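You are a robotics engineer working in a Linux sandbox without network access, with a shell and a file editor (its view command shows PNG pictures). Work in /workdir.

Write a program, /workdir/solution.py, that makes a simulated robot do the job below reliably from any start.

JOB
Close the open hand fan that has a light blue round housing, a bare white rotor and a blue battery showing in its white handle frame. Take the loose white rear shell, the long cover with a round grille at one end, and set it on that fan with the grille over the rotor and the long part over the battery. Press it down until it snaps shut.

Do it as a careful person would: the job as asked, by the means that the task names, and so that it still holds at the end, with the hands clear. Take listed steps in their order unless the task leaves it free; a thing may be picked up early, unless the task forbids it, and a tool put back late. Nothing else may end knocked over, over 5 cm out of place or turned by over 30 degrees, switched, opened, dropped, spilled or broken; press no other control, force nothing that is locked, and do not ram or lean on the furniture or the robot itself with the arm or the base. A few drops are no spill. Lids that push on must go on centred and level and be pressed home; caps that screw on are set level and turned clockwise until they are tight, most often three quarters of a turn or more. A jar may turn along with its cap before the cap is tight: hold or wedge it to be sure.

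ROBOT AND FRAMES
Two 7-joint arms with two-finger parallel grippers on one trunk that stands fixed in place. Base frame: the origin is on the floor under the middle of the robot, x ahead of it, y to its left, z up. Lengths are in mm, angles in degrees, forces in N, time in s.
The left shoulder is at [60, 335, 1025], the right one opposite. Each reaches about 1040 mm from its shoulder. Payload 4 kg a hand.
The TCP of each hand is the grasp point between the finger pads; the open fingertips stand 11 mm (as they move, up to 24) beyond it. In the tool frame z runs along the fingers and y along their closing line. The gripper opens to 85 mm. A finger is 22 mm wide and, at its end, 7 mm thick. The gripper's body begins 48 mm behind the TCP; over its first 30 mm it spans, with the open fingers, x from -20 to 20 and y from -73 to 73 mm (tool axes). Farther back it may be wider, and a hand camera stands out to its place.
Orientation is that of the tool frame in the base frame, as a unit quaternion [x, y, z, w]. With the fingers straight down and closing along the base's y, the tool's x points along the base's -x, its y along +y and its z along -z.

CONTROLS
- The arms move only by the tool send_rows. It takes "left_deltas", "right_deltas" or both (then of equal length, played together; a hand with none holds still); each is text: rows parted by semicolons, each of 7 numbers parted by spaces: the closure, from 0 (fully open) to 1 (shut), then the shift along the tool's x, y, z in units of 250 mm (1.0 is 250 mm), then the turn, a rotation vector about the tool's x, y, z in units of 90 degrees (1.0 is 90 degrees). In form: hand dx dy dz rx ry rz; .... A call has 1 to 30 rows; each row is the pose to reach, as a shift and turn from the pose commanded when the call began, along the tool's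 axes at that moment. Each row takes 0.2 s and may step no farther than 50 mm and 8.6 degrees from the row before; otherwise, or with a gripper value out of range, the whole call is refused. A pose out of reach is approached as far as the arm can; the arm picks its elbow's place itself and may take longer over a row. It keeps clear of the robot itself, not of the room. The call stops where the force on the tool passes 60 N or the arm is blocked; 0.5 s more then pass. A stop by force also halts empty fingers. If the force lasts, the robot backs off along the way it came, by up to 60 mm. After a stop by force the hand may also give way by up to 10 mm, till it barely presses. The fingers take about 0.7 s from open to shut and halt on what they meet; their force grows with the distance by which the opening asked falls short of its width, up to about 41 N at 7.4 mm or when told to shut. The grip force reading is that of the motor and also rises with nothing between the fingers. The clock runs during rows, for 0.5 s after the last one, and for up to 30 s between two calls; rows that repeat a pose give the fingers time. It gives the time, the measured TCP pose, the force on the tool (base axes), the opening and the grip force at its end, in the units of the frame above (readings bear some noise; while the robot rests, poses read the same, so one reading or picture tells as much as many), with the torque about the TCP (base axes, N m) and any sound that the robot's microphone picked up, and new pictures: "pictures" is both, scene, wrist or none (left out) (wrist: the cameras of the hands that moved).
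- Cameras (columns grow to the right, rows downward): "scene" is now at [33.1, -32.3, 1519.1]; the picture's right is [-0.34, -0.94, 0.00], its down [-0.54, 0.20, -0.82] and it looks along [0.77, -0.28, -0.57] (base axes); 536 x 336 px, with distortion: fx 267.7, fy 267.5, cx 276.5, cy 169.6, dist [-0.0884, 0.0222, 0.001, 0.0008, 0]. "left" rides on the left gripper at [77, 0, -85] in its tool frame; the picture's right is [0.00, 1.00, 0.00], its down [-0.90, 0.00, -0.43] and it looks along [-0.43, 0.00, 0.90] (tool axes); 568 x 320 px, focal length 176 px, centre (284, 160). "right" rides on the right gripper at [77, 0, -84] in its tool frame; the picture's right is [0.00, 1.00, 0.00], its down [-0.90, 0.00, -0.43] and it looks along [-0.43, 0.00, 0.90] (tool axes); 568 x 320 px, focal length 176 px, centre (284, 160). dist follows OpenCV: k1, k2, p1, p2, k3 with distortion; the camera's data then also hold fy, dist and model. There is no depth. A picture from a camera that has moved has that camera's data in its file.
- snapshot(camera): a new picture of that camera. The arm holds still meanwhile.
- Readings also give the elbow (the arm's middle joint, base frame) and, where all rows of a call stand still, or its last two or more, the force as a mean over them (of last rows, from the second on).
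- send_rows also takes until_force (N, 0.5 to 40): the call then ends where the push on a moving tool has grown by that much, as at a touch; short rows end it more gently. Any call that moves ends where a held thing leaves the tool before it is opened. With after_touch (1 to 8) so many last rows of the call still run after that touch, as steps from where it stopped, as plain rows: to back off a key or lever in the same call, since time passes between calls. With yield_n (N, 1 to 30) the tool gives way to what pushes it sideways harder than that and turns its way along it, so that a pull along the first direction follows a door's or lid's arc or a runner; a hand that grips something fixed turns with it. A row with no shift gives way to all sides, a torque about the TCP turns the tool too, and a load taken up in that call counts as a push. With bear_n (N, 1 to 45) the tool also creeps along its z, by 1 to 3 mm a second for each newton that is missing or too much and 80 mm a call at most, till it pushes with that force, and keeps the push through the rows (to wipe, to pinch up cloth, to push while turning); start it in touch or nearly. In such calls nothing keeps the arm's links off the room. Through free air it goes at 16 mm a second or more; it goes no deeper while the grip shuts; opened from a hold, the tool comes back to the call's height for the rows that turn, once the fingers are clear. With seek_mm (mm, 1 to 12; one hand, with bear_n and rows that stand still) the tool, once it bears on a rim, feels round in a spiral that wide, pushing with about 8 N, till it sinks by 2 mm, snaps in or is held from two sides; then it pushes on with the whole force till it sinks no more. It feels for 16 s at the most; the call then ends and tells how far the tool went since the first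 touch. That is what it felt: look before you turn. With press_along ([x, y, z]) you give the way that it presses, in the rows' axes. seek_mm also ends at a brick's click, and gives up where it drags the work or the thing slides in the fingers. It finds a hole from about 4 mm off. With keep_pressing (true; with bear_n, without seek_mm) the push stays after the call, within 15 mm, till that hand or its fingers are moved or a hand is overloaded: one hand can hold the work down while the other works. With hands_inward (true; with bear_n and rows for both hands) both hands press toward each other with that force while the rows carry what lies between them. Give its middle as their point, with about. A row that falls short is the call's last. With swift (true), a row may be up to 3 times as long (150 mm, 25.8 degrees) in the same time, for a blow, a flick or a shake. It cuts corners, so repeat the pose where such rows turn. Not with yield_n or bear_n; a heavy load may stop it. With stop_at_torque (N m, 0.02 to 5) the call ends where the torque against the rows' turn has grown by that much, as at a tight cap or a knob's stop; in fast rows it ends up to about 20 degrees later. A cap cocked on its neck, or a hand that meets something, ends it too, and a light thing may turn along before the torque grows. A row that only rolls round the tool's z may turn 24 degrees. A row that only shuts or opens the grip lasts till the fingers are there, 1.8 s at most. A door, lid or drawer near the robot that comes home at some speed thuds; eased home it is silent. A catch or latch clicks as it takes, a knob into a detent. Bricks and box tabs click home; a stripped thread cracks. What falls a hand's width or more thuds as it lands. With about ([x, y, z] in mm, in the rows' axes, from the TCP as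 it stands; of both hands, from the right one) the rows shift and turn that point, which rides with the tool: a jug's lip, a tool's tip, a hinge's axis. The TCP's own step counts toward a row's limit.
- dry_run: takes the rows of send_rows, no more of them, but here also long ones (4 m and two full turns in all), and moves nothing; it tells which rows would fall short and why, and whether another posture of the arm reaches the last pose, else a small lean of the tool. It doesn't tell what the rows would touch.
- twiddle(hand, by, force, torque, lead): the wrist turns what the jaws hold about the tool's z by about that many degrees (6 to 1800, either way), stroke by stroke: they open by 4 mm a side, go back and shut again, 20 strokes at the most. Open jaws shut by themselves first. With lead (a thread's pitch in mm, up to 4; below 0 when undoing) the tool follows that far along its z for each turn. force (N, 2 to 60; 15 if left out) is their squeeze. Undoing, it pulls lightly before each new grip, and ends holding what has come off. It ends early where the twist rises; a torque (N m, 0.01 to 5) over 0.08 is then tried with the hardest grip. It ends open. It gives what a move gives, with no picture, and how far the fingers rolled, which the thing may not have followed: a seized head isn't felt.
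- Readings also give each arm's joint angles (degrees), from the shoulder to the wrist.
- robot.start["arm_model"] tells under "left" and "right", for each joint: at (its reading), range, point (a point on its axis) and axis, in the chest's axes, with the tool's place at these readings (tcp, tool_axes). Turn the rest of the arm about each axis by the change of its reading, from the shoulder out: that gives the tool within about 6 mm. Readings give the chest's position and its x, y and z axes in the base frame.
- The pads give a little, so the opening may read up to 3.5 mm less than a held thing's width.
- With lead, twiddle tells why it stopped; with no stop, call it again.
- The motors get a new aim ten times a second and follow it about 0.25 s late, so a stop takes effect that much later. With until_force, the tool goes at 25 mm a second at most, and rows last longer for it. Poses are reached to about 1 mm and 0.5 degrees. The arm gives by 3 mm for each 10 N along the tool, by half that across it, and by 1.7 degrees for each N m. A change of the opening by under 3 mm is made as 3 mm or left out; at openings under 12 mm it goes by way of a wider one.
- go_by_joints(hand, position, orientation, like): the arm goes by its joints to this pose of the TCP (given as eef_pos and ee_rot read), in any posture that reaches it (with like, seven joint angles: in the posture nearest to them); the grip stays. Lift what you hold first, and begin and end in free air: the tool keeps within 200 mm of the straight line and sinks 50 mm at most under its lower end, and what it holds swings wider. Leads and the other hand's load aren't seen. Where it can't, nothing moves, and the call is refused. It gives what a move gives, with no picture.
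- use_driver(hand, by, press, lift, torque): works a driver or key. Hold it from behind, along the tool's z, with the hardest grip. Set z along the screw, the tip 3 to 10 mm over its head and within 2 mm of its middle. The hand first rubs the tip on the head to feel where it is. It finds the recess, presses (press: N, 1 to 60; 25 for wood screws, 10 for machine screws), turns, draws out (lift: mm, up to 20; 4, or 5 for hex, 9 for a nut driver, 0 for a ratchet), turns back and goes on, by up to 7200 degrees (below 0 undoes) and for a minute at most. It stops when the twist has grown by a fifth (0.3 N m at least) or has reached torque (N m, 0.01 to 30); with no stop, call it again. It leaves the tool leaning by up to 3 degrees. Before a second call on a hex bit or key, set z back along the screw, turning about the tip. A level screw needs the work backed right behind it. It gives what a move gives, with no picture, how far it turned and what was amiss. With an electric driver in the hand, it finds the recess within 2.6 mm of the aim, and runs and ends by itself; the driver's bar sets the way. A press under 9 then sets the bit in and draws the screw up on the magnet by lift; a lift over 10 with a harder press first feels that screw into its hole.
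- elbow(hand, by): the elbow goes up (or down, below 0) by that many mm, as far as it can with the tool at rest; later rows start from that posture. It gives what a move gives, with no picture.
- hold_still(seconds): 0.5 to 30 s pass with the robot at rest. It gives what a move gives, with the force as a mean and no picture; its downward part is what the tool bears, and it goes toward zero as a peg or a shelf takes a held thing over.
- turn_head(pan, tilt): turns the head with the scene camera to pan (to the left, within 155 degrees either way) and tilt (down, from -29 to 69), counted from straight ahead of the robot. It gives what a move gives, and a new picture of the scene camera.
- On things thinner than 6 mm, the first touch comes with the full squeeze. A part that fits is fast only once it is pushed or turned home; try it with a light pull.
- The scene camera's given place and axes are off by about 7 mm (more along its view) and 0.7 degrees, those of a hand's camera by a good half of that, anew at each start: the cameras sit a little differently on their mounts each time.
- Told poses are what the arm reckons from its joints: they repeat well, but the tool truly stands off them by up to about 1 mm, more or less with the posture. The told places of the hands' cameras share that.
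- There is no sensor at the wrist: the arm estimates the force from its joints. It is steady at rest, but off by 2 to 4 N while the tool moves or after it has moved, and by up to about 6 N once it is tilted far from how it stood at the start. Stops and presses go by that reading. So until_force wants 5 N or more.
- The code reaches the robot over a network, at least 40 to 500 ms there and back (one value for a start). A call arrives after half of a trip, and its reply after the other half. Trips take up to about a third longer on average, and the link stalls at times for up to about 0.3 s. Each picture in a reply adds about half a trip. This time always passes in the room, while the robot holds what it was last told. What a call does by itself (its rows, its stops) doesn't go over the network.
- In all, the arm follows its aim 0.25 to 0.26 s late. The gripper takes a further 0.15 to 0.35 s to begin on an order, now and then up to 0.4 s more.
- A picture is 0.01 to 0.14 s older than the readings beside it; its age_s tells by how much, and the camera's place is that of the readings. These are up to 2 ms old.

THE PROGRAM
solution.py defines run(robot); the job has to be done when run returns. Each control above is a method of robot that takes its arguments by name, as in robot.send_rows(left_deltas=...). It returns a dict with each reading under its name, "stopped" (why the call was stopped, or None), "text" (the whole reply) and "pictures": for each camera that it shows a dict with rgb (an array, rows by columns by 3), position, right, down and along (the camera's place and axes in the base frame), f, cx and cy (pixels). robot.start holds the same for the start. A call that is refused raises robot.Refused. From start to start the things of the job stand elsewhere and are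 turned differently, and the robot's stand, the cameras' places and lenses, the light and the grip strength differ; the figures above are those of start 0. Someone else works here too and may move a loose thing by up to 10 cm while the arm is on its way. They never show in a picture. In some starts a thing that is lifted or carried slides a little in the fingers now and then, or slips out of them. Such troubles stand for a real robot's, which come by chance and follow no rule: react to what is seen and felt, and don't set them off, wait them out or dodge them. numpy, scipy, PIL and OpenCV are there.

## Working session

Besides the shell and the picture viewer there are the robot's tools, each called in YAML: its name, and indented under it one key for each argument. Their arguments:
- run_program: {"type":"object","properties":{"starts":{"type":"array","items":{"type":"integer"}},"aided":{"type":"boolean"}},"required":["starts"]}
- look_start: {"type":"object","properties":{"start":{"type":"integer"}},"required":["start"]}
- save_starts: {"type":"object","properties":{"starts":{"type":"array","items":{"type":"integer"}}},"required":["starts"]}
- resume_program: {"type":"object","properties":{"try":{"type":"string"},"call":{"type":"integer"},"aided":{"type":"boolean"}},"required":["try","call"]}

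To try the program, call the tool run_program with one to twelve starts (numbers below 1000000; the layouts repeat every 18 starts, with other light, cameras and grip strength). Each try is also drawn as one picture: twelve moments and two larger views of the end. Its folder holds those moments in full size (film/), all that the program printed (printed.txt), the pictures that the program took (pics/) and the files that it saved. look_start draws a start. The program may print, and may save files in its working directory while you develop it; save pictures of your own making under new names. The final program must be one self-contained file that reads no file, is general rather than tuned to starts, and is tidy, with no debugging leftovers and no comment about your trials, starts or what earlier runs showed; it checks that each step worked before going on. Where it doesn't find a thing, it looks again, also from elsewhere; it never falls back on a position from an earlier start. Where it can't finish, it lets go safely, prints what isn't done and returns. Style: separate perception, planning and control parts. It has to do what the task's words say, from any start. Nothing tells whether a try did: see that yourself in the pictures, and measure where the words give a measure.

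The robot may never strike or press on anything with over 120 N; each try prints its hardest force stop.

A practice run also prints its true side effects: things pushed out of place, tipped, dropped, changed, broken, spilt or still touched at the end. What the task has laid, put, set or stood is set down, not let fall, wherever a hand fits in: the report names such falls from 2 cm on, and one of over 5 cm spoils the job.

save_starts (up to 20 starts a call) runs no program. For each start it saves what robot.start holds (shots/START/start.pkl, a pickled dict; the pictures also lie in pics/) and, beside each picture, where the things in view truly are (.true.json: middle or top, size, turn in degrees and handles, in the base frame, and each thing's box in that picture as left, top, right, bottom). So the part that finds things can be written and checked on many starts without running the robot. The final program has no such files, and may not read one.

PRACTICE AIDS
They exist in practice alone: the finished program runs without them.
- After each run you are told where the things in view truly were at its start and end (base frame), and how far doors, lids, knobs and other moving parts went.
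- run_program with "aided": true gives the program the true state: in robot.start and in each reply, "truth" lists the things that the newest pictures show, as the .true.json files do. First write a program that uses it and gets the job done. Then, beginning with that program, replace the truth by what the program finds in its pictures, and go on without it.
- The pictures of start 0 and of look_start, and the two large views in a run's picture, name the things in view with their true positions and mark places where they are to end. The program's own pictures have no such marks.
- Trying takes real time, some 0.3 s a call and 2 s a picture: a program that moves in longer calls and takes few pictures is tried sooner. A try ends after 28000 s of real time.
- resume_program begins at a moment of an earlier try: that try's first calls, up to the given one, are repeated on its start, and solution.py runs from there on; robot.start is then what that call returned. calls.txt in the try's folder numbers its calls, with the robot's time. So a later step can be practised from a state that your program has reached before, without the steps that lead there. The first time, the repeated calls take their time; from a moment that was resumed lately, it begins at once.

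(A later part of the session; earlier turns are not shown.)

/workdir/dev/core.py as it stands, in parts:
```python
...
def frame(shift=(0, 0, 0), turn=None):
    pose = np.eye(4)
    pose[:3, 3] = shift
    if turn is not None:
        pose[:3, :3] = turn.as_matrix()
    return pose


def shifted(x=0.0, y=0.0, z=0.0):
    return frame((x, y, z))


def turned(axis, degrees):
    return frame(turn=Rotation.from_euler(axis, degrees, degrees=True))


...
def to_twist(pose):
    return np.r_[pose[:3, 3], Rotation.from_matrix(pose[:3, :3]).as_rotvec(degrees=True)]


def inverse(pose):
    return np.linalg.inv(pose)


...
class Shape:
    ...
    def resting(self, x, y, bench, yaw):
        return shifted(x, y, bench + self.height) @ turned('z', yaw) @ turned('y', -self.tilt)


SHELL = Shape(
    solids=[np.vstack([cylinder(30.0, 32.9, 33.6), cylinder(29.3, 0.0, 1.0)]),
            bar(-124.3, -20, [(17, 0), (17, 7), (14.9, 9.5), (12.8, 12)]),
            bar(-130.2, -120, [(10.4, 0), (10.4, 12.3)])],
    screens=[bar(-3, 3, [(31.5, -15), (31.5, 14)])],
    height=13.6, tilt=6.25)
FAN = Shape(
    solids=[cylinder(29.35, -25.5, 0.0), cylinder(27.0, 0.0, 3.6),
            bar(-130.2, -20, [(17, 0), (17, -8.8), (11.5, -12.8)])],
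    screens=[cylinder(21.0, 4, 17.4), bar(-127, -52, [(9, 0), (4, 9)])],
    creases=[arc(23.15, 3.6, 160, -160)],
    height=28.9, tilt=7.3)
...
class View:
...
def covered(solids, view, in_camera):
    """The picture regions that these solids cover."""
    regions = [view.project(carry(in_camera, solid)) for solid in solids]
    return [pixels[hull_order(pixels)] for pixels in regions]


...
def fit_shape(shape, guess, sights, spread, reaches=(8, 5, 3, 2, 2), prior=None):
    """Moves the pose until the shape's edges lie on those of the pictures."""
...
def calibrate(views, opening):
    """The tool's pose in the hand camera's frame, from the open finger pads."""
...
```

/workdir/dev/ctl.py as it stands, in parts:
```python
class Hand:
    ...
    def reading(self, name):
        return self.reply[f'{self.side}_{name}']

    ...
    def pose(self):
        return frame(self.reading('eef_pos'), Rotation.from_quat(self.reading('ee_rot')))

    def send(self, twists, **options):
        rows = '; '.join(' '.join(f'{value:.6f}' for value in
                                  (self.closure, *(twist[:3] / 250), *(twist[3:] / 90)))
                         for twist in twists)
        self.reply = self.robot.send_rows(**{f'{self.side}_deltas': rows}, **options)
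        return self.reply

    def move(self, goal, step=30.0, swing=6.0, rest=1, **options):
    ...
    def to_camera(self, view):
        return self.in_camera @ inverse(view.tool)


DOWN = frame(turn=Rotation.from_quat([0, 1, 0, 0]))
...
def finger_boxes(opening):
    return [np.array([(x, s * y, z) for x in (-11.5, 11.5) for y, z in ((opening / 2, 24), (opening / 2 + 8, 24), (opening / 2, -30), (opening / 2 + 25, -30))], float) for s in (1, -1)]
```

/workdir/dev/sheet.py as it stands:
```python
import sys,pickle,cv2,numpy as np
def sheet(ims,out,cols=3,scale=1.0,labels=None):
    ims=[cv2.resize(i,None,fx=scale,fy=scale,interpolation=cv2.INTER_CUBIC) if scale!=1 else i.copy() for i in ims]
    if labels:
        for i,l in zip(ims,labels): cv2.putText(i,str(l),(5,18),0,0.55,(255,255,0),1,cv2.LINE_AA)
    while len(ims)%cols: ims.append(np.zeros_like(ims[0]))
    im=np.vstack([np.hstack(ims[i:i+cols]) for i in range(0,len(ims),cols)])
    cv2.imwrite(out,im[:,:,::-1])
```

```bash
cd /workdir && head -48 runs/005_start2/printed.txt; python3 -c "
import sys,glob; sys.path.insert(0,'dev')
from sheet import *
F=sorted(glob.glob('runs/005_start2/pics/*right.png'))
sheet([cv2.imread(f)[:,:,::-1] for f in F[1:]],'dev/a.png',3,1,[f[-13:] for f in F[1:]])
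"
```

```text
cal [  3.1   38.47 106.9 ] [-90.14  25.51   0.01] 0.96 241 [0.06 0.05 0.17 0.09 0.14 0.11 0.04]
shell [784.04 118.82 774.55] [-0.15 -6.51  0.04] 0.97 269 [0.18 0.12 0.23 0.25 0.16 0.07 0.08]
at grasp 11.7 [725.4, 119.5, 793.8] [1.9, -1.3, -0.9] [0.06, 0.01, 0.13] 60.4 0.1 None []
[-0.36  0.55  0.05  0.07 -0.34 -0.17]
at grasp 13.0 [724.9, 119.0, 793.9] [1.0, -2.4, -0.3] [0.19, 0.08, 0.06] 60.0 0.1 None []
[ 0.02  0.05 -0.29 -0.34  0.13  0.06]
closed 15.1 [724.8, 118.9, 794.2] [0.9, -2.4, 0.0] [0.19, 0.14, 0.03] 30.8 26.4 None []
t: 15.1
left_eef_pos: [500.5, 400.2, 1050.0]
left_ee_rot: [0.0, 1.0, 0.0, 0.001]
left_contact_force: [-0.2, 1.5, -1.2]
left_mean force: [-0.28, 1.53, -1.24]
left_moment: [-0.21, -0.21, -0.07]
left_opening: 85.2
left_grip_force: 0.0
left_joint angles: [-49.0, 34.9, -71.0, 80.9, 32.9, 86.8, 159.7]
left_elbow: [207.9, 514.1, 1373.2]
right_eef_pos: [724.8, 118.9, 794.2]
right_ee_rot: [0.001, 0.965, 0.004, 0.262]
right_contact_force: [0.9, -2.4, 0.0]
right_mean force: [0.88, -2.47, -0.03]
right_moment: [0.19, 0.14, 0.03]
right_opening: 30.8
right_grip_force: 26.4
right_joint angles: [33.9, 69.5, -22.9, 45.3, 52.8, 52.0, 113.5]
right_elbow: [390.1, -115.2, 1174.1]
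right joints allow a turn about the tool's z of: [320.0, -60.0]
chest position: [-0.1, 0.0, 1024.8]
chest axes: [[1.0, 0.0, 0.0], [0.0, 1.0, 0.0], [0.0, 0.0, 1.0]]
head pan, tilt: [8.3, 51.1]
closed [ 4.72  0.47 -1.52  0.15 -3.04  0.11] 0.79 89 [0.25 0.36 0.25 0.58 0.15 0.18 0.14]
lifted 17.4 [724.9, 118.2, 852.7] [0.5, -1.4, -1.0] [0.11, -0.04, 0.09] 30.8 25.9 None []
lifted [ 4.81  0.13 -4.12 -0.07 -0.29 -0.01] 0.89 99 [0.25 0.36 0.22 0.5  0.12 0.18 0.14]
hover [ 4.52  0.56 -7.48  0.2   3.09  0.14] 0.82 89 [0.26 0.35 0.24 0.47 0.11 0.18 0.14]
hover [ 4.18 -2.26 -2.47 -0.78  1.3  -1.05] 0.62 68 [0.28 0.42 0.28 0.59 0.15 0.2  0.15]
fan [837.8  -71.59 789.89] [ 2.22 -7.75  0.07] 0.88 241 [0.09 0.2  0.26 0.26 0.15 0.11 0.06]
hover [ 5.07  2.73 -0.56 -0.07 -0.2   1.21] 0.57 62 [0.29 0.56 2.19 0.72 1.09 0.27 0.15]
fan1 [837.58 -71.17 790.41] [ 2.29 -7.85  0.17] 0.87 148 [0.19 0.3  0.37 0.27 0.2  0.19 0.1 ]
fan1 [837.94 -71.87 789.54] [ 2.15 -7.75  0.06] 0.9 94 [0.26 0.33 0.65 0.29 0.25 0.17 0.13]
fan1 [844.83 -67.44 784.04] [ 1.77 -7.79  0.1 ] 0.83 76 [0.32 0.35 0.68 0.3  0.26 0.18 0.13]
fan [837.07 -71.69 790.45] [ 1.97 -7.58  0.05] 0.82 167 [0.11 0.16 0.32 0.29 0.16 0.09 0.09]
[-0.22 -0.25 21.45  0.2  -0.07  0.04]
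over [ 0.15  0.26 -5.29 -0.22  5.31  0.17] 0.72 81 [0.23 0.31 0.2  0.37 0.08 0.16 0.14]
observer [855.68 -68.38 828.08]
22 [ 0.28  0.05 22.75 -0.02 -0.46  0.29]
down 30.7 [772.2, -74.4, 830.1] [-0.1, -1.1, 0.4] [0.11, -0.04, 0.04] 34.0 26.7 None []
16 [-0.02 -0.76 15.96 -0.08 -0.2   0.05]
down 33.7 [772.9, -74.9, 823.6] [0.4, -1.0, -0.9] [0.16, -0.1, -0.07] 34.0 26.7 None []
```

View /workdir/dev/a.png

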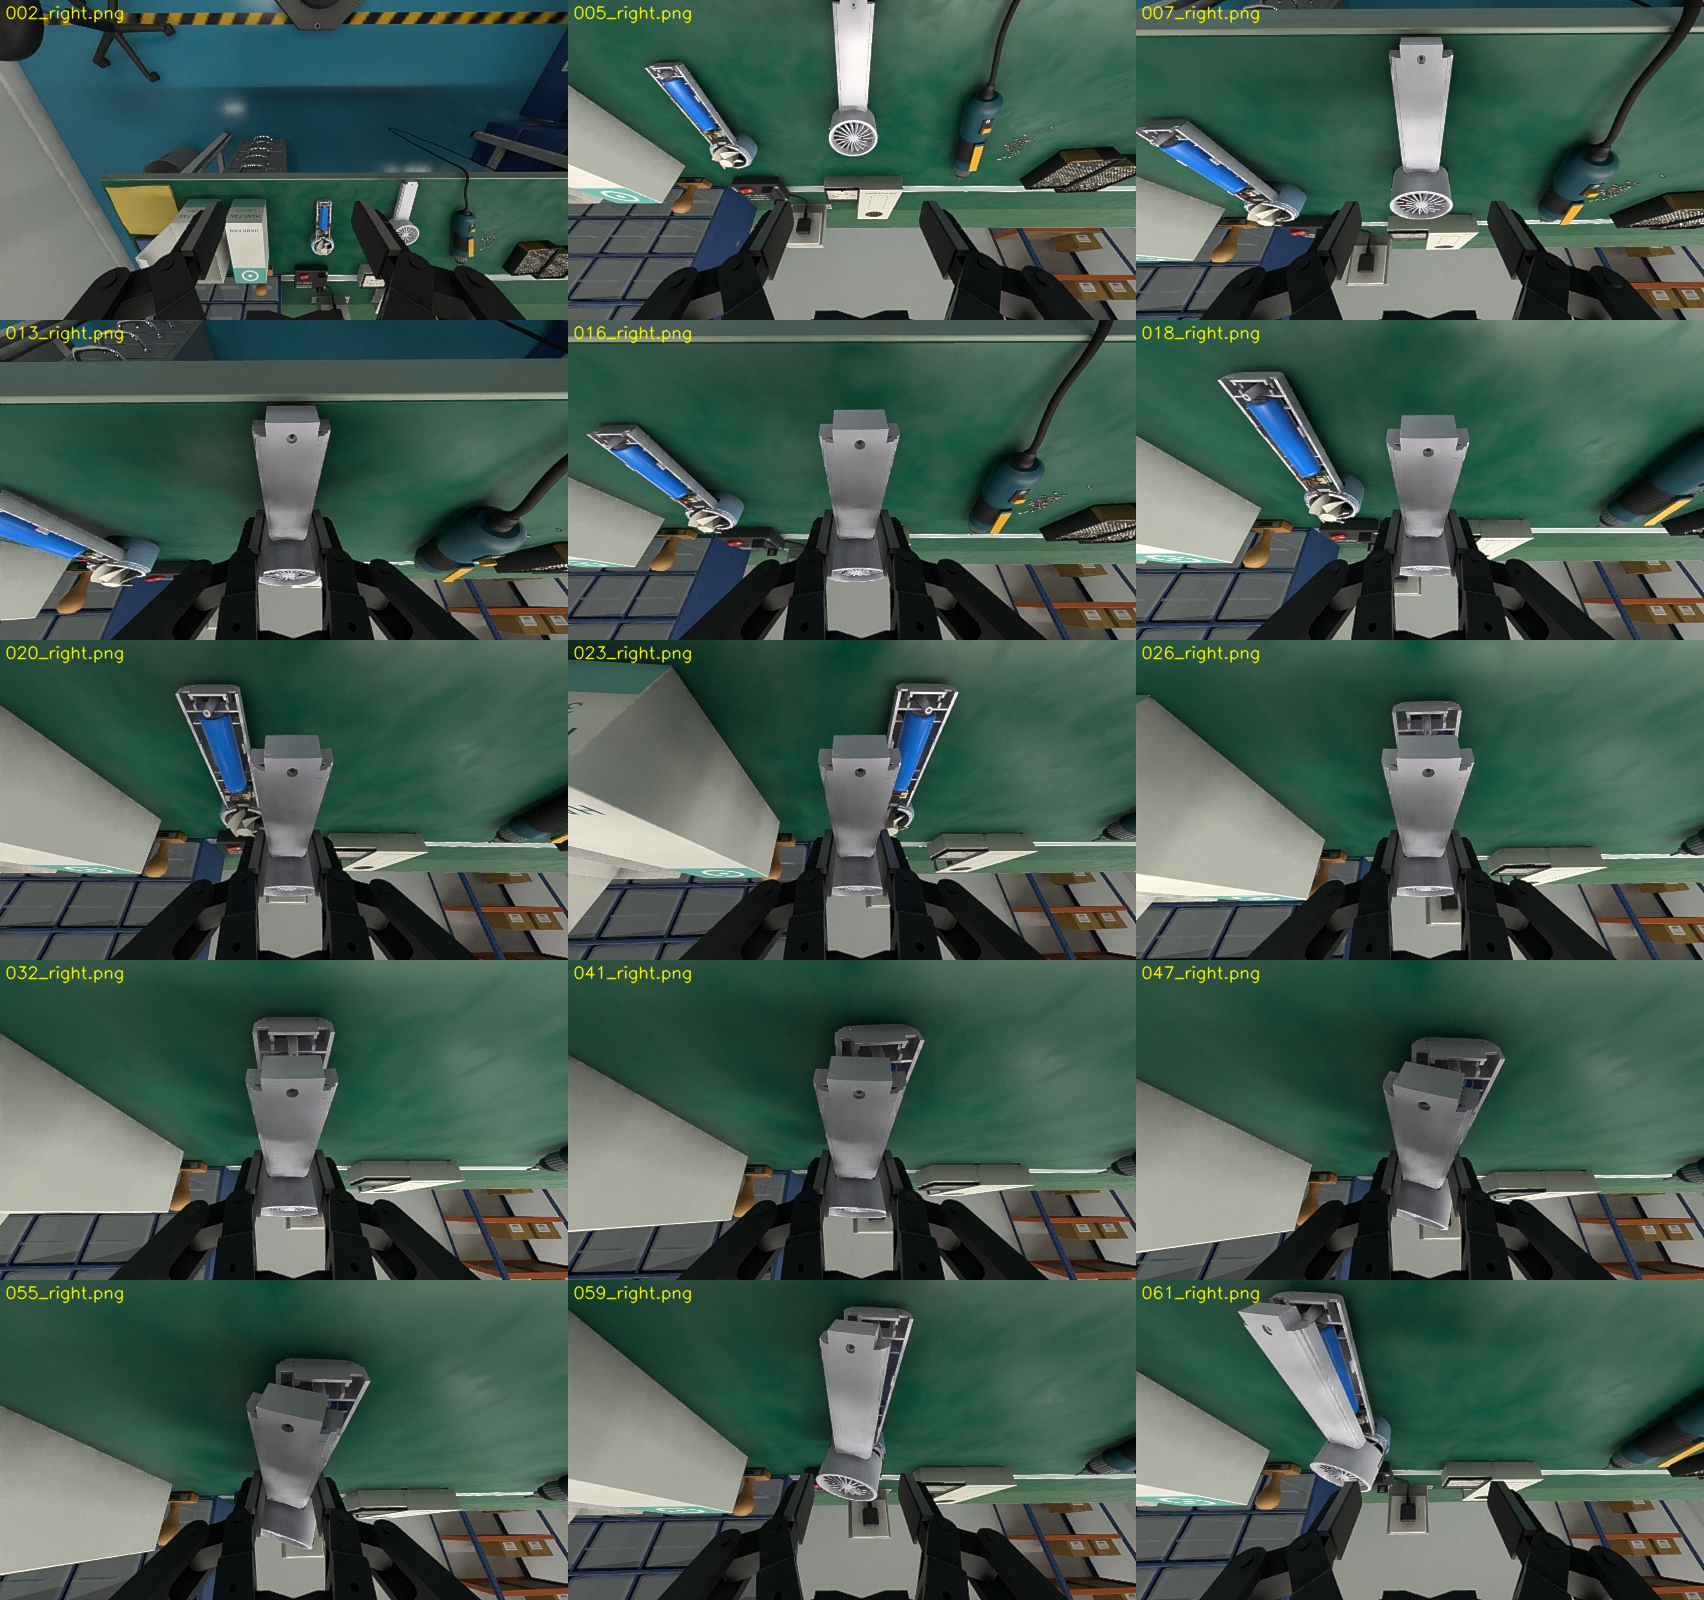

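```bash
cd /workdir && cat >> dev/ctl.py <<'EOF'


def cyl_grip(azimuth, lean, z=6.0):
    return shifted(0, 0, z) @ turned('z', azimuth) @ turned('y', -lean) @ DOWN @ shifted(z=-19.3)


import pickle
np.set_printoptions(precision=2,suppress=True,linewidth=200)
def pr(tag,f):
    print(tag,f.pose[:3,3],Rotation.from_matrix(f.pose[:3,:3]).as_euler('ZYX',degrees=True),round(f.support,2),f.count,f.sigma)
def show(tag,h):
    r=h.reply
    print(tag,r['t'],h.reading('eef_pos'),h.reading('contact_force'),h.reading('moment'),h.reading('opening'),h.reading('grip_force'),r['stopped'],[ (k,r[k]) for k in r if 'sound' in k or 'heard' in k])
EOF
cat > dev/exp4.py <<'EOF'

def run(robot):
    th={t['name']:t for t in robot.start['truth']}
    c=th['rear shell']['centre']; shell=SHELL.resting(c[0]+50.5,c[1],760,0)
    c=th['handle frame']['centre']; fan=FAN.resting(c[0]+50.5,c[1]+2,760,2)
    H=Hand(robot,'left'); O=Hand(robot,'right')
    log=[]
    def look(tag):
        r=robot.snapshot(camera=H.side); log.append((tag,r['pictures'][H.side],H.pose,H.reading('opening'))); return View(r['pictures'][H.side],H.pose)
    O.move(frame([500,-400,1050])@DOWN)
    G=cyl_grip(-28,29,10)
    v0=look('start')
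    H.move(shifted(z=110)@shell@G); v1=look('high')
    H.move(shifted(z=45)@shell@G); v2=look('low')
    f=calibrate([v0,v1,v2],H.reading('opening')); H.in_camera=f.pose; pr('cal',f)
    f=fit_shape(SHELL,shell,[(v,H.to_camera(v),covered(finger_boxes(85),v,H.in_camera)) for v in (v1,v2)],(20,20,20,.3,.3,10)); pr('shell',f); shell=f.pose
    H.move(shell@G,step=8,rest=2); show('at grasp',H); print(to_twist(inverse(shell@G)@H.pose))
    v=look('at grasp')
    f=fit_shape(SHELL,shell,[(v,H.to_camera(v),covered(finger_boxes(85),v,H.in_camera))],(20,20,20,.3,.3,10)); pr('shell',f); shell=f.pose
    held=inverse(H.pose)@shell
    H.closure=1.0; H.send([np.zeros(6)]*3); show('closed',H)
    def inhand(tag,held):
        v=look(tag); f=fit_shape(SHELL,held,[(v,H.in_camera,covered(finger_boxes(58),v,H.in_camera))],(5,5,5,2,2,2)); print(tag,to_twist(G@f.pose),round(f.support,2),f.count,f.sigma)
        return v,f.pose
    v,held=inhand('closed',held)
    H.move(shifted(z=60)@shell@G,step=12); show('lifted',H)
    v,held=inhand('lifted',held)
    vs=[]
    for y in (100,50):
        H.move(fan@shifted(0,y,40)@inverse(held),step=20); v,held=inhand('hover',held); vs.append((v,held))
    def ff(vs): return fit_shape(FAN,fan,[(v,H.to_camera(v),covered(finger_boxes(58),v,H.in_camera)+covered(SHELL.solids,v,H.in_camera@hd)) for v,hd in vs],(20,20,20,.3,.3,10))
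    f=ff(vs); pr('fan',f); fan=f.pose
    H.move(fan@shifted(0,0,40)@inverse(held),step=20); v,held=inhand('hover',held); vs.append((v,held))
    for a in vs: pr('fan1',ff([a]))
    p0=H.pose; acc=np.zeros(6)
    for d in [(0,0,0)]*2+[(0,.3,0)]*4+[(0,-.3,0)]*4+[(.3,0,0)]*3+[(-.3,0,0)]*3+[(0,0,-2)]*3+[(0,0,2)]*3+[(0,2,0),(0,-2,0)]:
        t=np.r_[d,0,0,0]; H.send([t,t]); acc+=t; print(d,to_twist(inverse(p0)@H.pose)-acc)
    for z in (30,22):
        H.move(fan@shifted(0,0,z)@inverse(held),step=6); print(to_twist(inverse(fan)@H.pose@held))
        v,held=inhand('over',held); pr('fan1',ff([(v,held)]))
    for k in range(17):
        H.send([np.r_[inverse(H.pose)[:3,:3]@-fan[:3,2]*2,0,0,0]]*3); print(k,to_twist(inverse(fan)@H.pose@held)); show('press',H); 
        if k%2: look('down')
        if 'click' in H.reply['text']: print(H.reply['text'])
        if H.reading('contact_force')[2]>30: break
    inhand('pressed',held)
    H.closure=0.; H.send([np.zeros(6)]*3); show('open',H); look('open')
    H.move(shifted(z=50)@H.pose,step=10); look('after')
    pickle.dump((log,fan,held,H.in_camera),open('log.pkl','wb'))
EOF
cat dev/core.py dev/ctl.py dev/exp4.py > solution.py
```

```text
(no output)
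```

run_program:
  starts: [2]
  aided: true

```text
start 2: the program ran to its end; ended at 86 s after 76 calls; force stops 0; side effects: none; picture: runs/006_start2/film.png
truly, at the start (base frame, mm): handle frame middle [786.0, -72.0, 781.0], turned -88.0 degrees; battery cell middle [751.0, -73.0, 777.0], turned -88.0 degrees; packed fan box middle [810.0, -255.0, 799.0], turned -90.0 degrees; rear shell middle [733.0, 120.0, 779.0], turned -90.0 degrees; fan rotor middle [836.0, -70.0, 796.0], turned to 0.0 degrees (shut 0.0, open 360.0); box lid middle [810.0, -411.0, 881.0], turned to 100.0 degrees (shut 0.0, open 170.0); open hand fan middle [838.0, -70.0, 776.0], turned -88.0 degrees; empty fan box middle [810.0, -365.0, 799.0], turned -90.0 degrees; driver lever middle [831.0, 303.0, 802.0], turned to -0.0 degrees (shut 0.0, open 7.0); electric screwdriver middle [822.0, 300.0, 778.0], turned -71.0 degrees
truly, at the end (base frame, mm): handle frame middle [789.0, -72.0, 781.0], turned -84.0 degrees; rear shell middle [785.0, -68.0, 799.0], turned -88.0 degrees; fan rotor middle [838.0, -66.0, 796.0], turned to 0.4 degrees (shut 0.0, open 360.0); open hand fan middle [841.0, -66.0, 776.0], turned -84.0 degrees; battery cell middle [754.0, -75.0, 777.0], turned -84.0 degrees; charger switch middle [969.0, -112.0, 787.0], turned to -0.0 degrees (shut 0.0, open 20.0); cell charger middle [995.0, -90.0, 780.0], turned -90.0 degrees; packed fan box middle [810.0, -255.0, 799.0], turned -90.0 degrees; rubber stamp middle [970.0, -235.0, 798.0], turned -90.0 degrees; cell charger cord middle [1066.0, -50.0, 769.0]; third left small parts cabinet drawer middle [1075.0, -235.0, 862.0], slid to 0.0 (shut 0.0, open 125.0); air speed tester middle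 [1054.0, 142.0, 778.0], turned -90.0 degrees; empty fan box middle [810.0, -365.0, 799.0], turned -90.0 degrees; bottom left small parts cabinet drawer middle [1075.0, -235.0, 789.0], slid to 0.0 (shut 0.0, open 125.0); second left small parts cabinet drawer middle [1075.0, -235.0, 935.0], slid to 0.0 (shut 0.0, open 125.0); top left small parts cabinet drawer middle [1075.0, -235.0, 1008.0], slid to 0.0 (shut 0.0, open 125.0)
truly, parts that move: fan rotor turns from 0 (shut) to 360 (open) degrees: 0 at the start, 0 to 0.4 on the way, 0.4 at the end; box lid turns from 0 (shut) to 170 (open) degrees: 100 at the start, 100 to 100 on the way, 100 at the end; driver lever turns from 0 (shut) to 7 (open) degrees: -0 at the start, -0 to -0 on the way, -0 at the end; charger switch turns from 0 (shut) to 20 (open) degrees: -0 at the start, -0 to -0 on the way, -0 at the end; driver bit turns from 0 (shut) to 360 (open) degrees: 0 at the start, 0 to 0 on the way, 0 at the end; third left small parts cabinet drawer slides from 0 (shut) to 125 (open) mm: 0 at the start, 0 to 0 on the way, 0 at the end; bottom left small parts cabinet drawer slides from 0 (shut) to 125 (open) mm: 0 at the start, 0 to 0 on the way, 0 at the end; second left small parts cabinet drawer slides from 0 (shut) to 125 (open) mm: 0 at the start, 0 to 0 on the way, 0 at the end
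7 0.3  0.53 0.09 0.11 0.12]
fan1 [836.78 -70.56 791.02] [ 2.24 -7.4  -0.14] 0.85 95 [0.97 0.35 1.14 0.29 0.3  0.18 0.15]
0 [-2.56  1.28 20.83  0.57 -0.41  0.44]
press 55.7 [822.2, -66.5, 836.1] [0.9, 2.0, -1.0] [-0.22, -0.04, -0.11] 59.6 26.7 None []
1 [-2.67  1.08 18.52  0.57 -0.41  0.44]
press 57.0 [822.4, -66.7, 833.8] [0.9, 3.3, -1.6] [-0.36, 0.0, -0.18] 59.6 26.8 None []
2 [-2.98  1.18 16.85  0.57 -0.41  0.44]
press 58.7 [822.3, -66.6, 832.1] [1.5, 1.6, -0.8] [-0.16, 0.05, -0.1] 59.6 26.8 None []
3 [-2.27  1.26 14.54  0.57 -0.41  0.44]
press 60.0 [823.3, -66.5, 829.9] [0.9, 1.8, -1.1] [-0.25, 0.04, -0.17] 59.6 26.7 None []
4 [-2.49  1.06 12.95  0.57 -0.41  0.44]
press 61.7 [823.3, -66.7, 828.3] [-0.2, 1.9, -0.6] [-0.26, -0.11, -0.1] 59.6 26.5 None []
5 [-2.19  1.13 12.15  0.49 -0.62  0.56]
press 63.0 [823.6, -66.6, 827.5] [1.1, 1.1, 1.8] [-0.29, -0.06, -0.06] 59.6 26.5 None []
6 [-2.05  1.08 11.4   0.43 -0.49  0.43]
press 64.7 [823.9, -66.6, 826.8] [1.7, 0.9, 2.2] [-0.28, -0.06, 0.0] 59.6 26.8 None []
7 [-2.18 -0.24 11.24  0.18 -0.57  0.37]
press 66.0 [823.8, -67.8, 826.6] [1.2, 1.0, 4.0] [-0.34, 0.03, 0.01] 59.6 26.7 None []
8 [-1.85 -0.46 10.9  -0.06 -0.5   0.45]
press 67.7 [824.2, -67.9, 826.3] [0.3, 0.6, 6.1] [-0.38, 0.07, 0.0] 59.6 26.6 None []
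9 [-1.37 -0.89 10.35  0.18 -0.68  0.16]
press 69.0 [824.7, -68.4, 825.8] [-0.1, 1.1, 7.2] [-0.53, 0.06, -0.1] 59.6 26.9 None []
10 [-0.91 -0.86 10.09  0.08 -0.65  0.14]
press 70.7 [825.2, -68.3, 825.6] [-0.4, 1.2, 8.2] [-0.58, 0.13, -0.1] 59.6 26.4 None []
11 [-0.52 -1.17  9.81 -0.13 -0.48  0.21]
press 72.0 [825.7, -68.5, 825.4] [-0.4, 0.9, 9.8] [-0.61, 0.2, -0.09] 59.6 26.6 None []
12 [-0.09 -1.59  9.56 -0.35 -0.42  0.17]
press 73.6 [826.2, -68.8, 825.2] [0.2, 1.2, 10.7] [-0.76, 0.34, -0.13] 59.6 27.0 None []
13 [ 0.23 -1.51  9.33 -0.38 -0.53  0.18]
press 75.0 [826.5, -68.7, 825.0] [0.0, 0.2, 11.1] [-0.79, 0.26, -0.12] 59.6 26.4 None []
14 [ 0.8  -1.49  9.38 -0.3  -0.66  0.2 ]
press 76.6 [827.0, -68.7, 825.1] [-1.1, 0.9, 12.9] [-0.78, 0.24, -0.13] 59.6 27.1 None []
15 [ 1.38 -1.39  9.16 -0.49 -0.87  0.29]
press 78.0 [827.5, -68.5, 824.9] [-1.2, 1.3, 14.6] [-0.79, 0.18, -0.13] 59.6 26.7 None []
16 [ 2.38 -1.34  8.65 -0.51 -1.02  0.16]
press 79.6 [828.5, -68.4, 824.5] [-1.8, 1.9, 16.0] [-0.83, 0.12, -0.14] 59.6 26.9 None []
pressed [-32.19   9.45   6.6    1.83  -3.57   4.16] 0.78 130 [0.37 0.18 0.16 0.45 0.14 0.17 0.14]
open 82.8 [828.4, -68.2, 825.2] [0.2, 1.8, -2.5] [-0.32, -0.16, -0.01] 85.2 0.1 None []
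```

```bash
cd /workdir && head -48 runs/006_start2/printed.txt; python3 -c "
import sys,glob; sys.path.insert(0,'dev')
from sheet import *
L=pickle.load(open('runs/006_start2/log.pkl','rb'))[0]
idx=[2,3,4,5,6,7,8,10,12,13,14,16,18,20,21]
sheet([L[i][1]['rgb'] for i in idx],'dev/a.png',3,1,[f'{i} {L[i][0]}' for i in idx])
"
```

```text
cal [  0.02  34.29 108.2 ] [-90.25  25.45  -0.24] 0.95 228 [0.06 0.05 0.18 0.09 0.14 0.12 0.05]
shell [785.39 118.72 773.24] [-0.09 -6.13 -0.15] 0.86 305 [0.23 0.14 0.22 0.24 0.15 0.12 0.07]
at grasp 11.0 [774.7, 123.0, 799.3] [0.7, 1.8, -1.0] [-0.22, -0.16, -0.15] 85.2 0.1 None []
[-0.49  0.01  0.06  0.12 -0.17 -0.09]
shell [783.48 119.68 774.48] [ 0.3  -6.64 -0.24] 0.93 285 [0.33 0.19 0.17 0.23 0.07 0.09 0.11]
closed 13.6 [774.8, 123.0, 800.9] [0.8, 0.7, 0.5] [-0.08, -0.2, -0.13] 54.0 24.5 None []
closed [ 7.98 -1.88 -2.32 -1.93 -0.91 -1.14] 0.86 203 [2.07 0.52 0.48 0.71 0.17 0.15 0.13]
lifted 16.6 [772.6, 124.6, 859.1] [0.3, 1.0, -2.1] [-0.21, -0.34, -0.13] 54.0 24.6 None []
lifted [10.13 -2.88 -2.62 -3.22 -2.45 -1.41] 0.8 193 [1.16 0.34 0.34 0.64 0.13 0.12 0.13]
hover [12.05 -3.4  -3.01 -3.74 -2.22 -1.6 ] 0.8 189 [2.17 0.46 0.59 0.74 0.21 0.16 0.14]
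hover [ 8.04 -3.05 -2.45 -2.88 -2.53 -1.56] 0.83 191 [1.32 0.33 0.39 0.64 0.14 0.13 0.13]
fan [838.13 -70.02 790.47] [ 2.02 -7.41 -0.15] 0.82 94 [0.11 0.71 0.63 0.29 0.22 0.26 0.1 ]
hover [ 9.11 -2.42 -2.58 -3.6  -2.67 -1.04] 0.64 153 [0.93 0.32 0.33 0.63 0.15 0.19 0.13]
fan1 [837.97 -65.7  793.75] [ 2.29 -7.44 -0.18] 0.82 89 [0.11 0.7  0.59 0.29 0.23 0.26 0.1 ]
fan1 [837.2  -70.49 790.18] [ 2.26 -7.41 -0.19] 0.75 3 [10.33 12.88 11.45  0.3   0.3   9.81  0.15]
fan1 [837.23 -70.43 790.34] [ 2.31 -7.4  -0.16] 0.8 78 [1.23 0.36 1.51 0.29 0.3  0.18 0.15]
(0, 0, 0) [-0.25  0.16 -0.3  -0.02 -0.11  0.  ]
(0, 0, 0) [-0.25  0.16 -0.3  -0.02 -0.11  0.  ]
(0, 0.3, 0) [-0.21 -0.04 -0.32 -0.02 -0.11  0.  ]
(0, 0.3, 0) [-0.63 -0.02  0.57 -0.02 -0.11  0.  ]
(0, 0.3, 0) [-0.38  0.8   0.05  0.    0.    0.  ]
(0, 0.3, 0) [-0.47  0.2  -0.04 -0.02 -0.11  0.  ]
(0, -0.3, 0) [-0.47  0.5  -0.04 -0.02 -0.11  0.  ]
(0, -0.3, 0) [-0.47  0.8  -0.04 -0.02 -0.11  0.  ]
(0, -0.3, 0) [-0.35 -0.06 -0.11 -0.02 -0.11  0.  ]
(0, -0.3, 0) [-0.53  0.29 -0.23 -0.02 -0.11  0.  ]
(0.3, 0, 0) [-0.83  0.29 -0.23 -0.02 -0.11  0.  ]
(0.3, 0, 0) [-1.13  0.29 -0.23 -0.02 -0.11  0.  ]
(0.3, 0, 0) [-0.27 -0.14  0.07  0.    0.    0.  ]
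(-0.3, 0, 0) [-0.79 -0.01  0.12  0.    0.    0.  ]
(-0.3, 0, 0) [-0.65  0.24 -0.11 -0.02 -0.11  0.  ]
(-0.3, 0, 0) [-0.35  0.24 -0.11 -0.02 -0.11  0.  ]
(0, 0, -2) [-0.75 -0.21 -0.51 -0.02 -0.11  0.  ]
(0, 0, -2) [-0.44  0.4  -0.66 -0.02 -0.11  0.  ]
(0, 0, -2) [-0.75  0.25 -0.37 -0.02 -0.11  0.  ]
(0, 0, 2) [-0.53  0.53 -0.12  0.    0.    0.  ]
(0, 0, 2) [-0.82 -0.11 -0.1   0.    0.    0.  ]
(0, 0, 2) [-0.38  0.2   0.26  0.    0.    0.  ]
(0, 2, 0) [-0.62  0.76 -0.17  0.    0.    0.  ]
(0, -2, 0) [-0.57 -0.02 -0.24 -0.02 -0.11  0.  ]
[-0.08 -0.47 29.28 -0.11  0.45 -0.29]
over [ 2.27  0.08  0.28 -2.38 -2.04  0.09] 0.74 176 [1.72 0.38 0.47 0.62 0.16 0.18 0.12]
fan1 [837.28 -70.83 790.42] [ 2.19 -7.4  -0.14] 0.83 85 [1.1  0.35 1.32 0.29 0.3  0.17 0.15]
[ 0.29  0.74 22.21 -0.09 -0.26  0.32]
over [-0.23  0.64  0.77 -1.72 -2.19  0.23] 0.88 215 [0.95 0.27 0.3  0.53 0.09 0.11 0.12]
fan1 [836.78 -70.56 791.02] [ 2.24 -7.4  -0.14] 0.85 95 [0.97 0.35 1.14 0.29 0.3  0.18 0.15]
0 [-2.56  1.28 20.83  0.57 -0.41  0.44]
press 55.7 [822.2, -66.5, 836.1] [0.9, 2.0, -1.0] [-0.22, -0.04, -0.11] 59.6 26.7 None []
```

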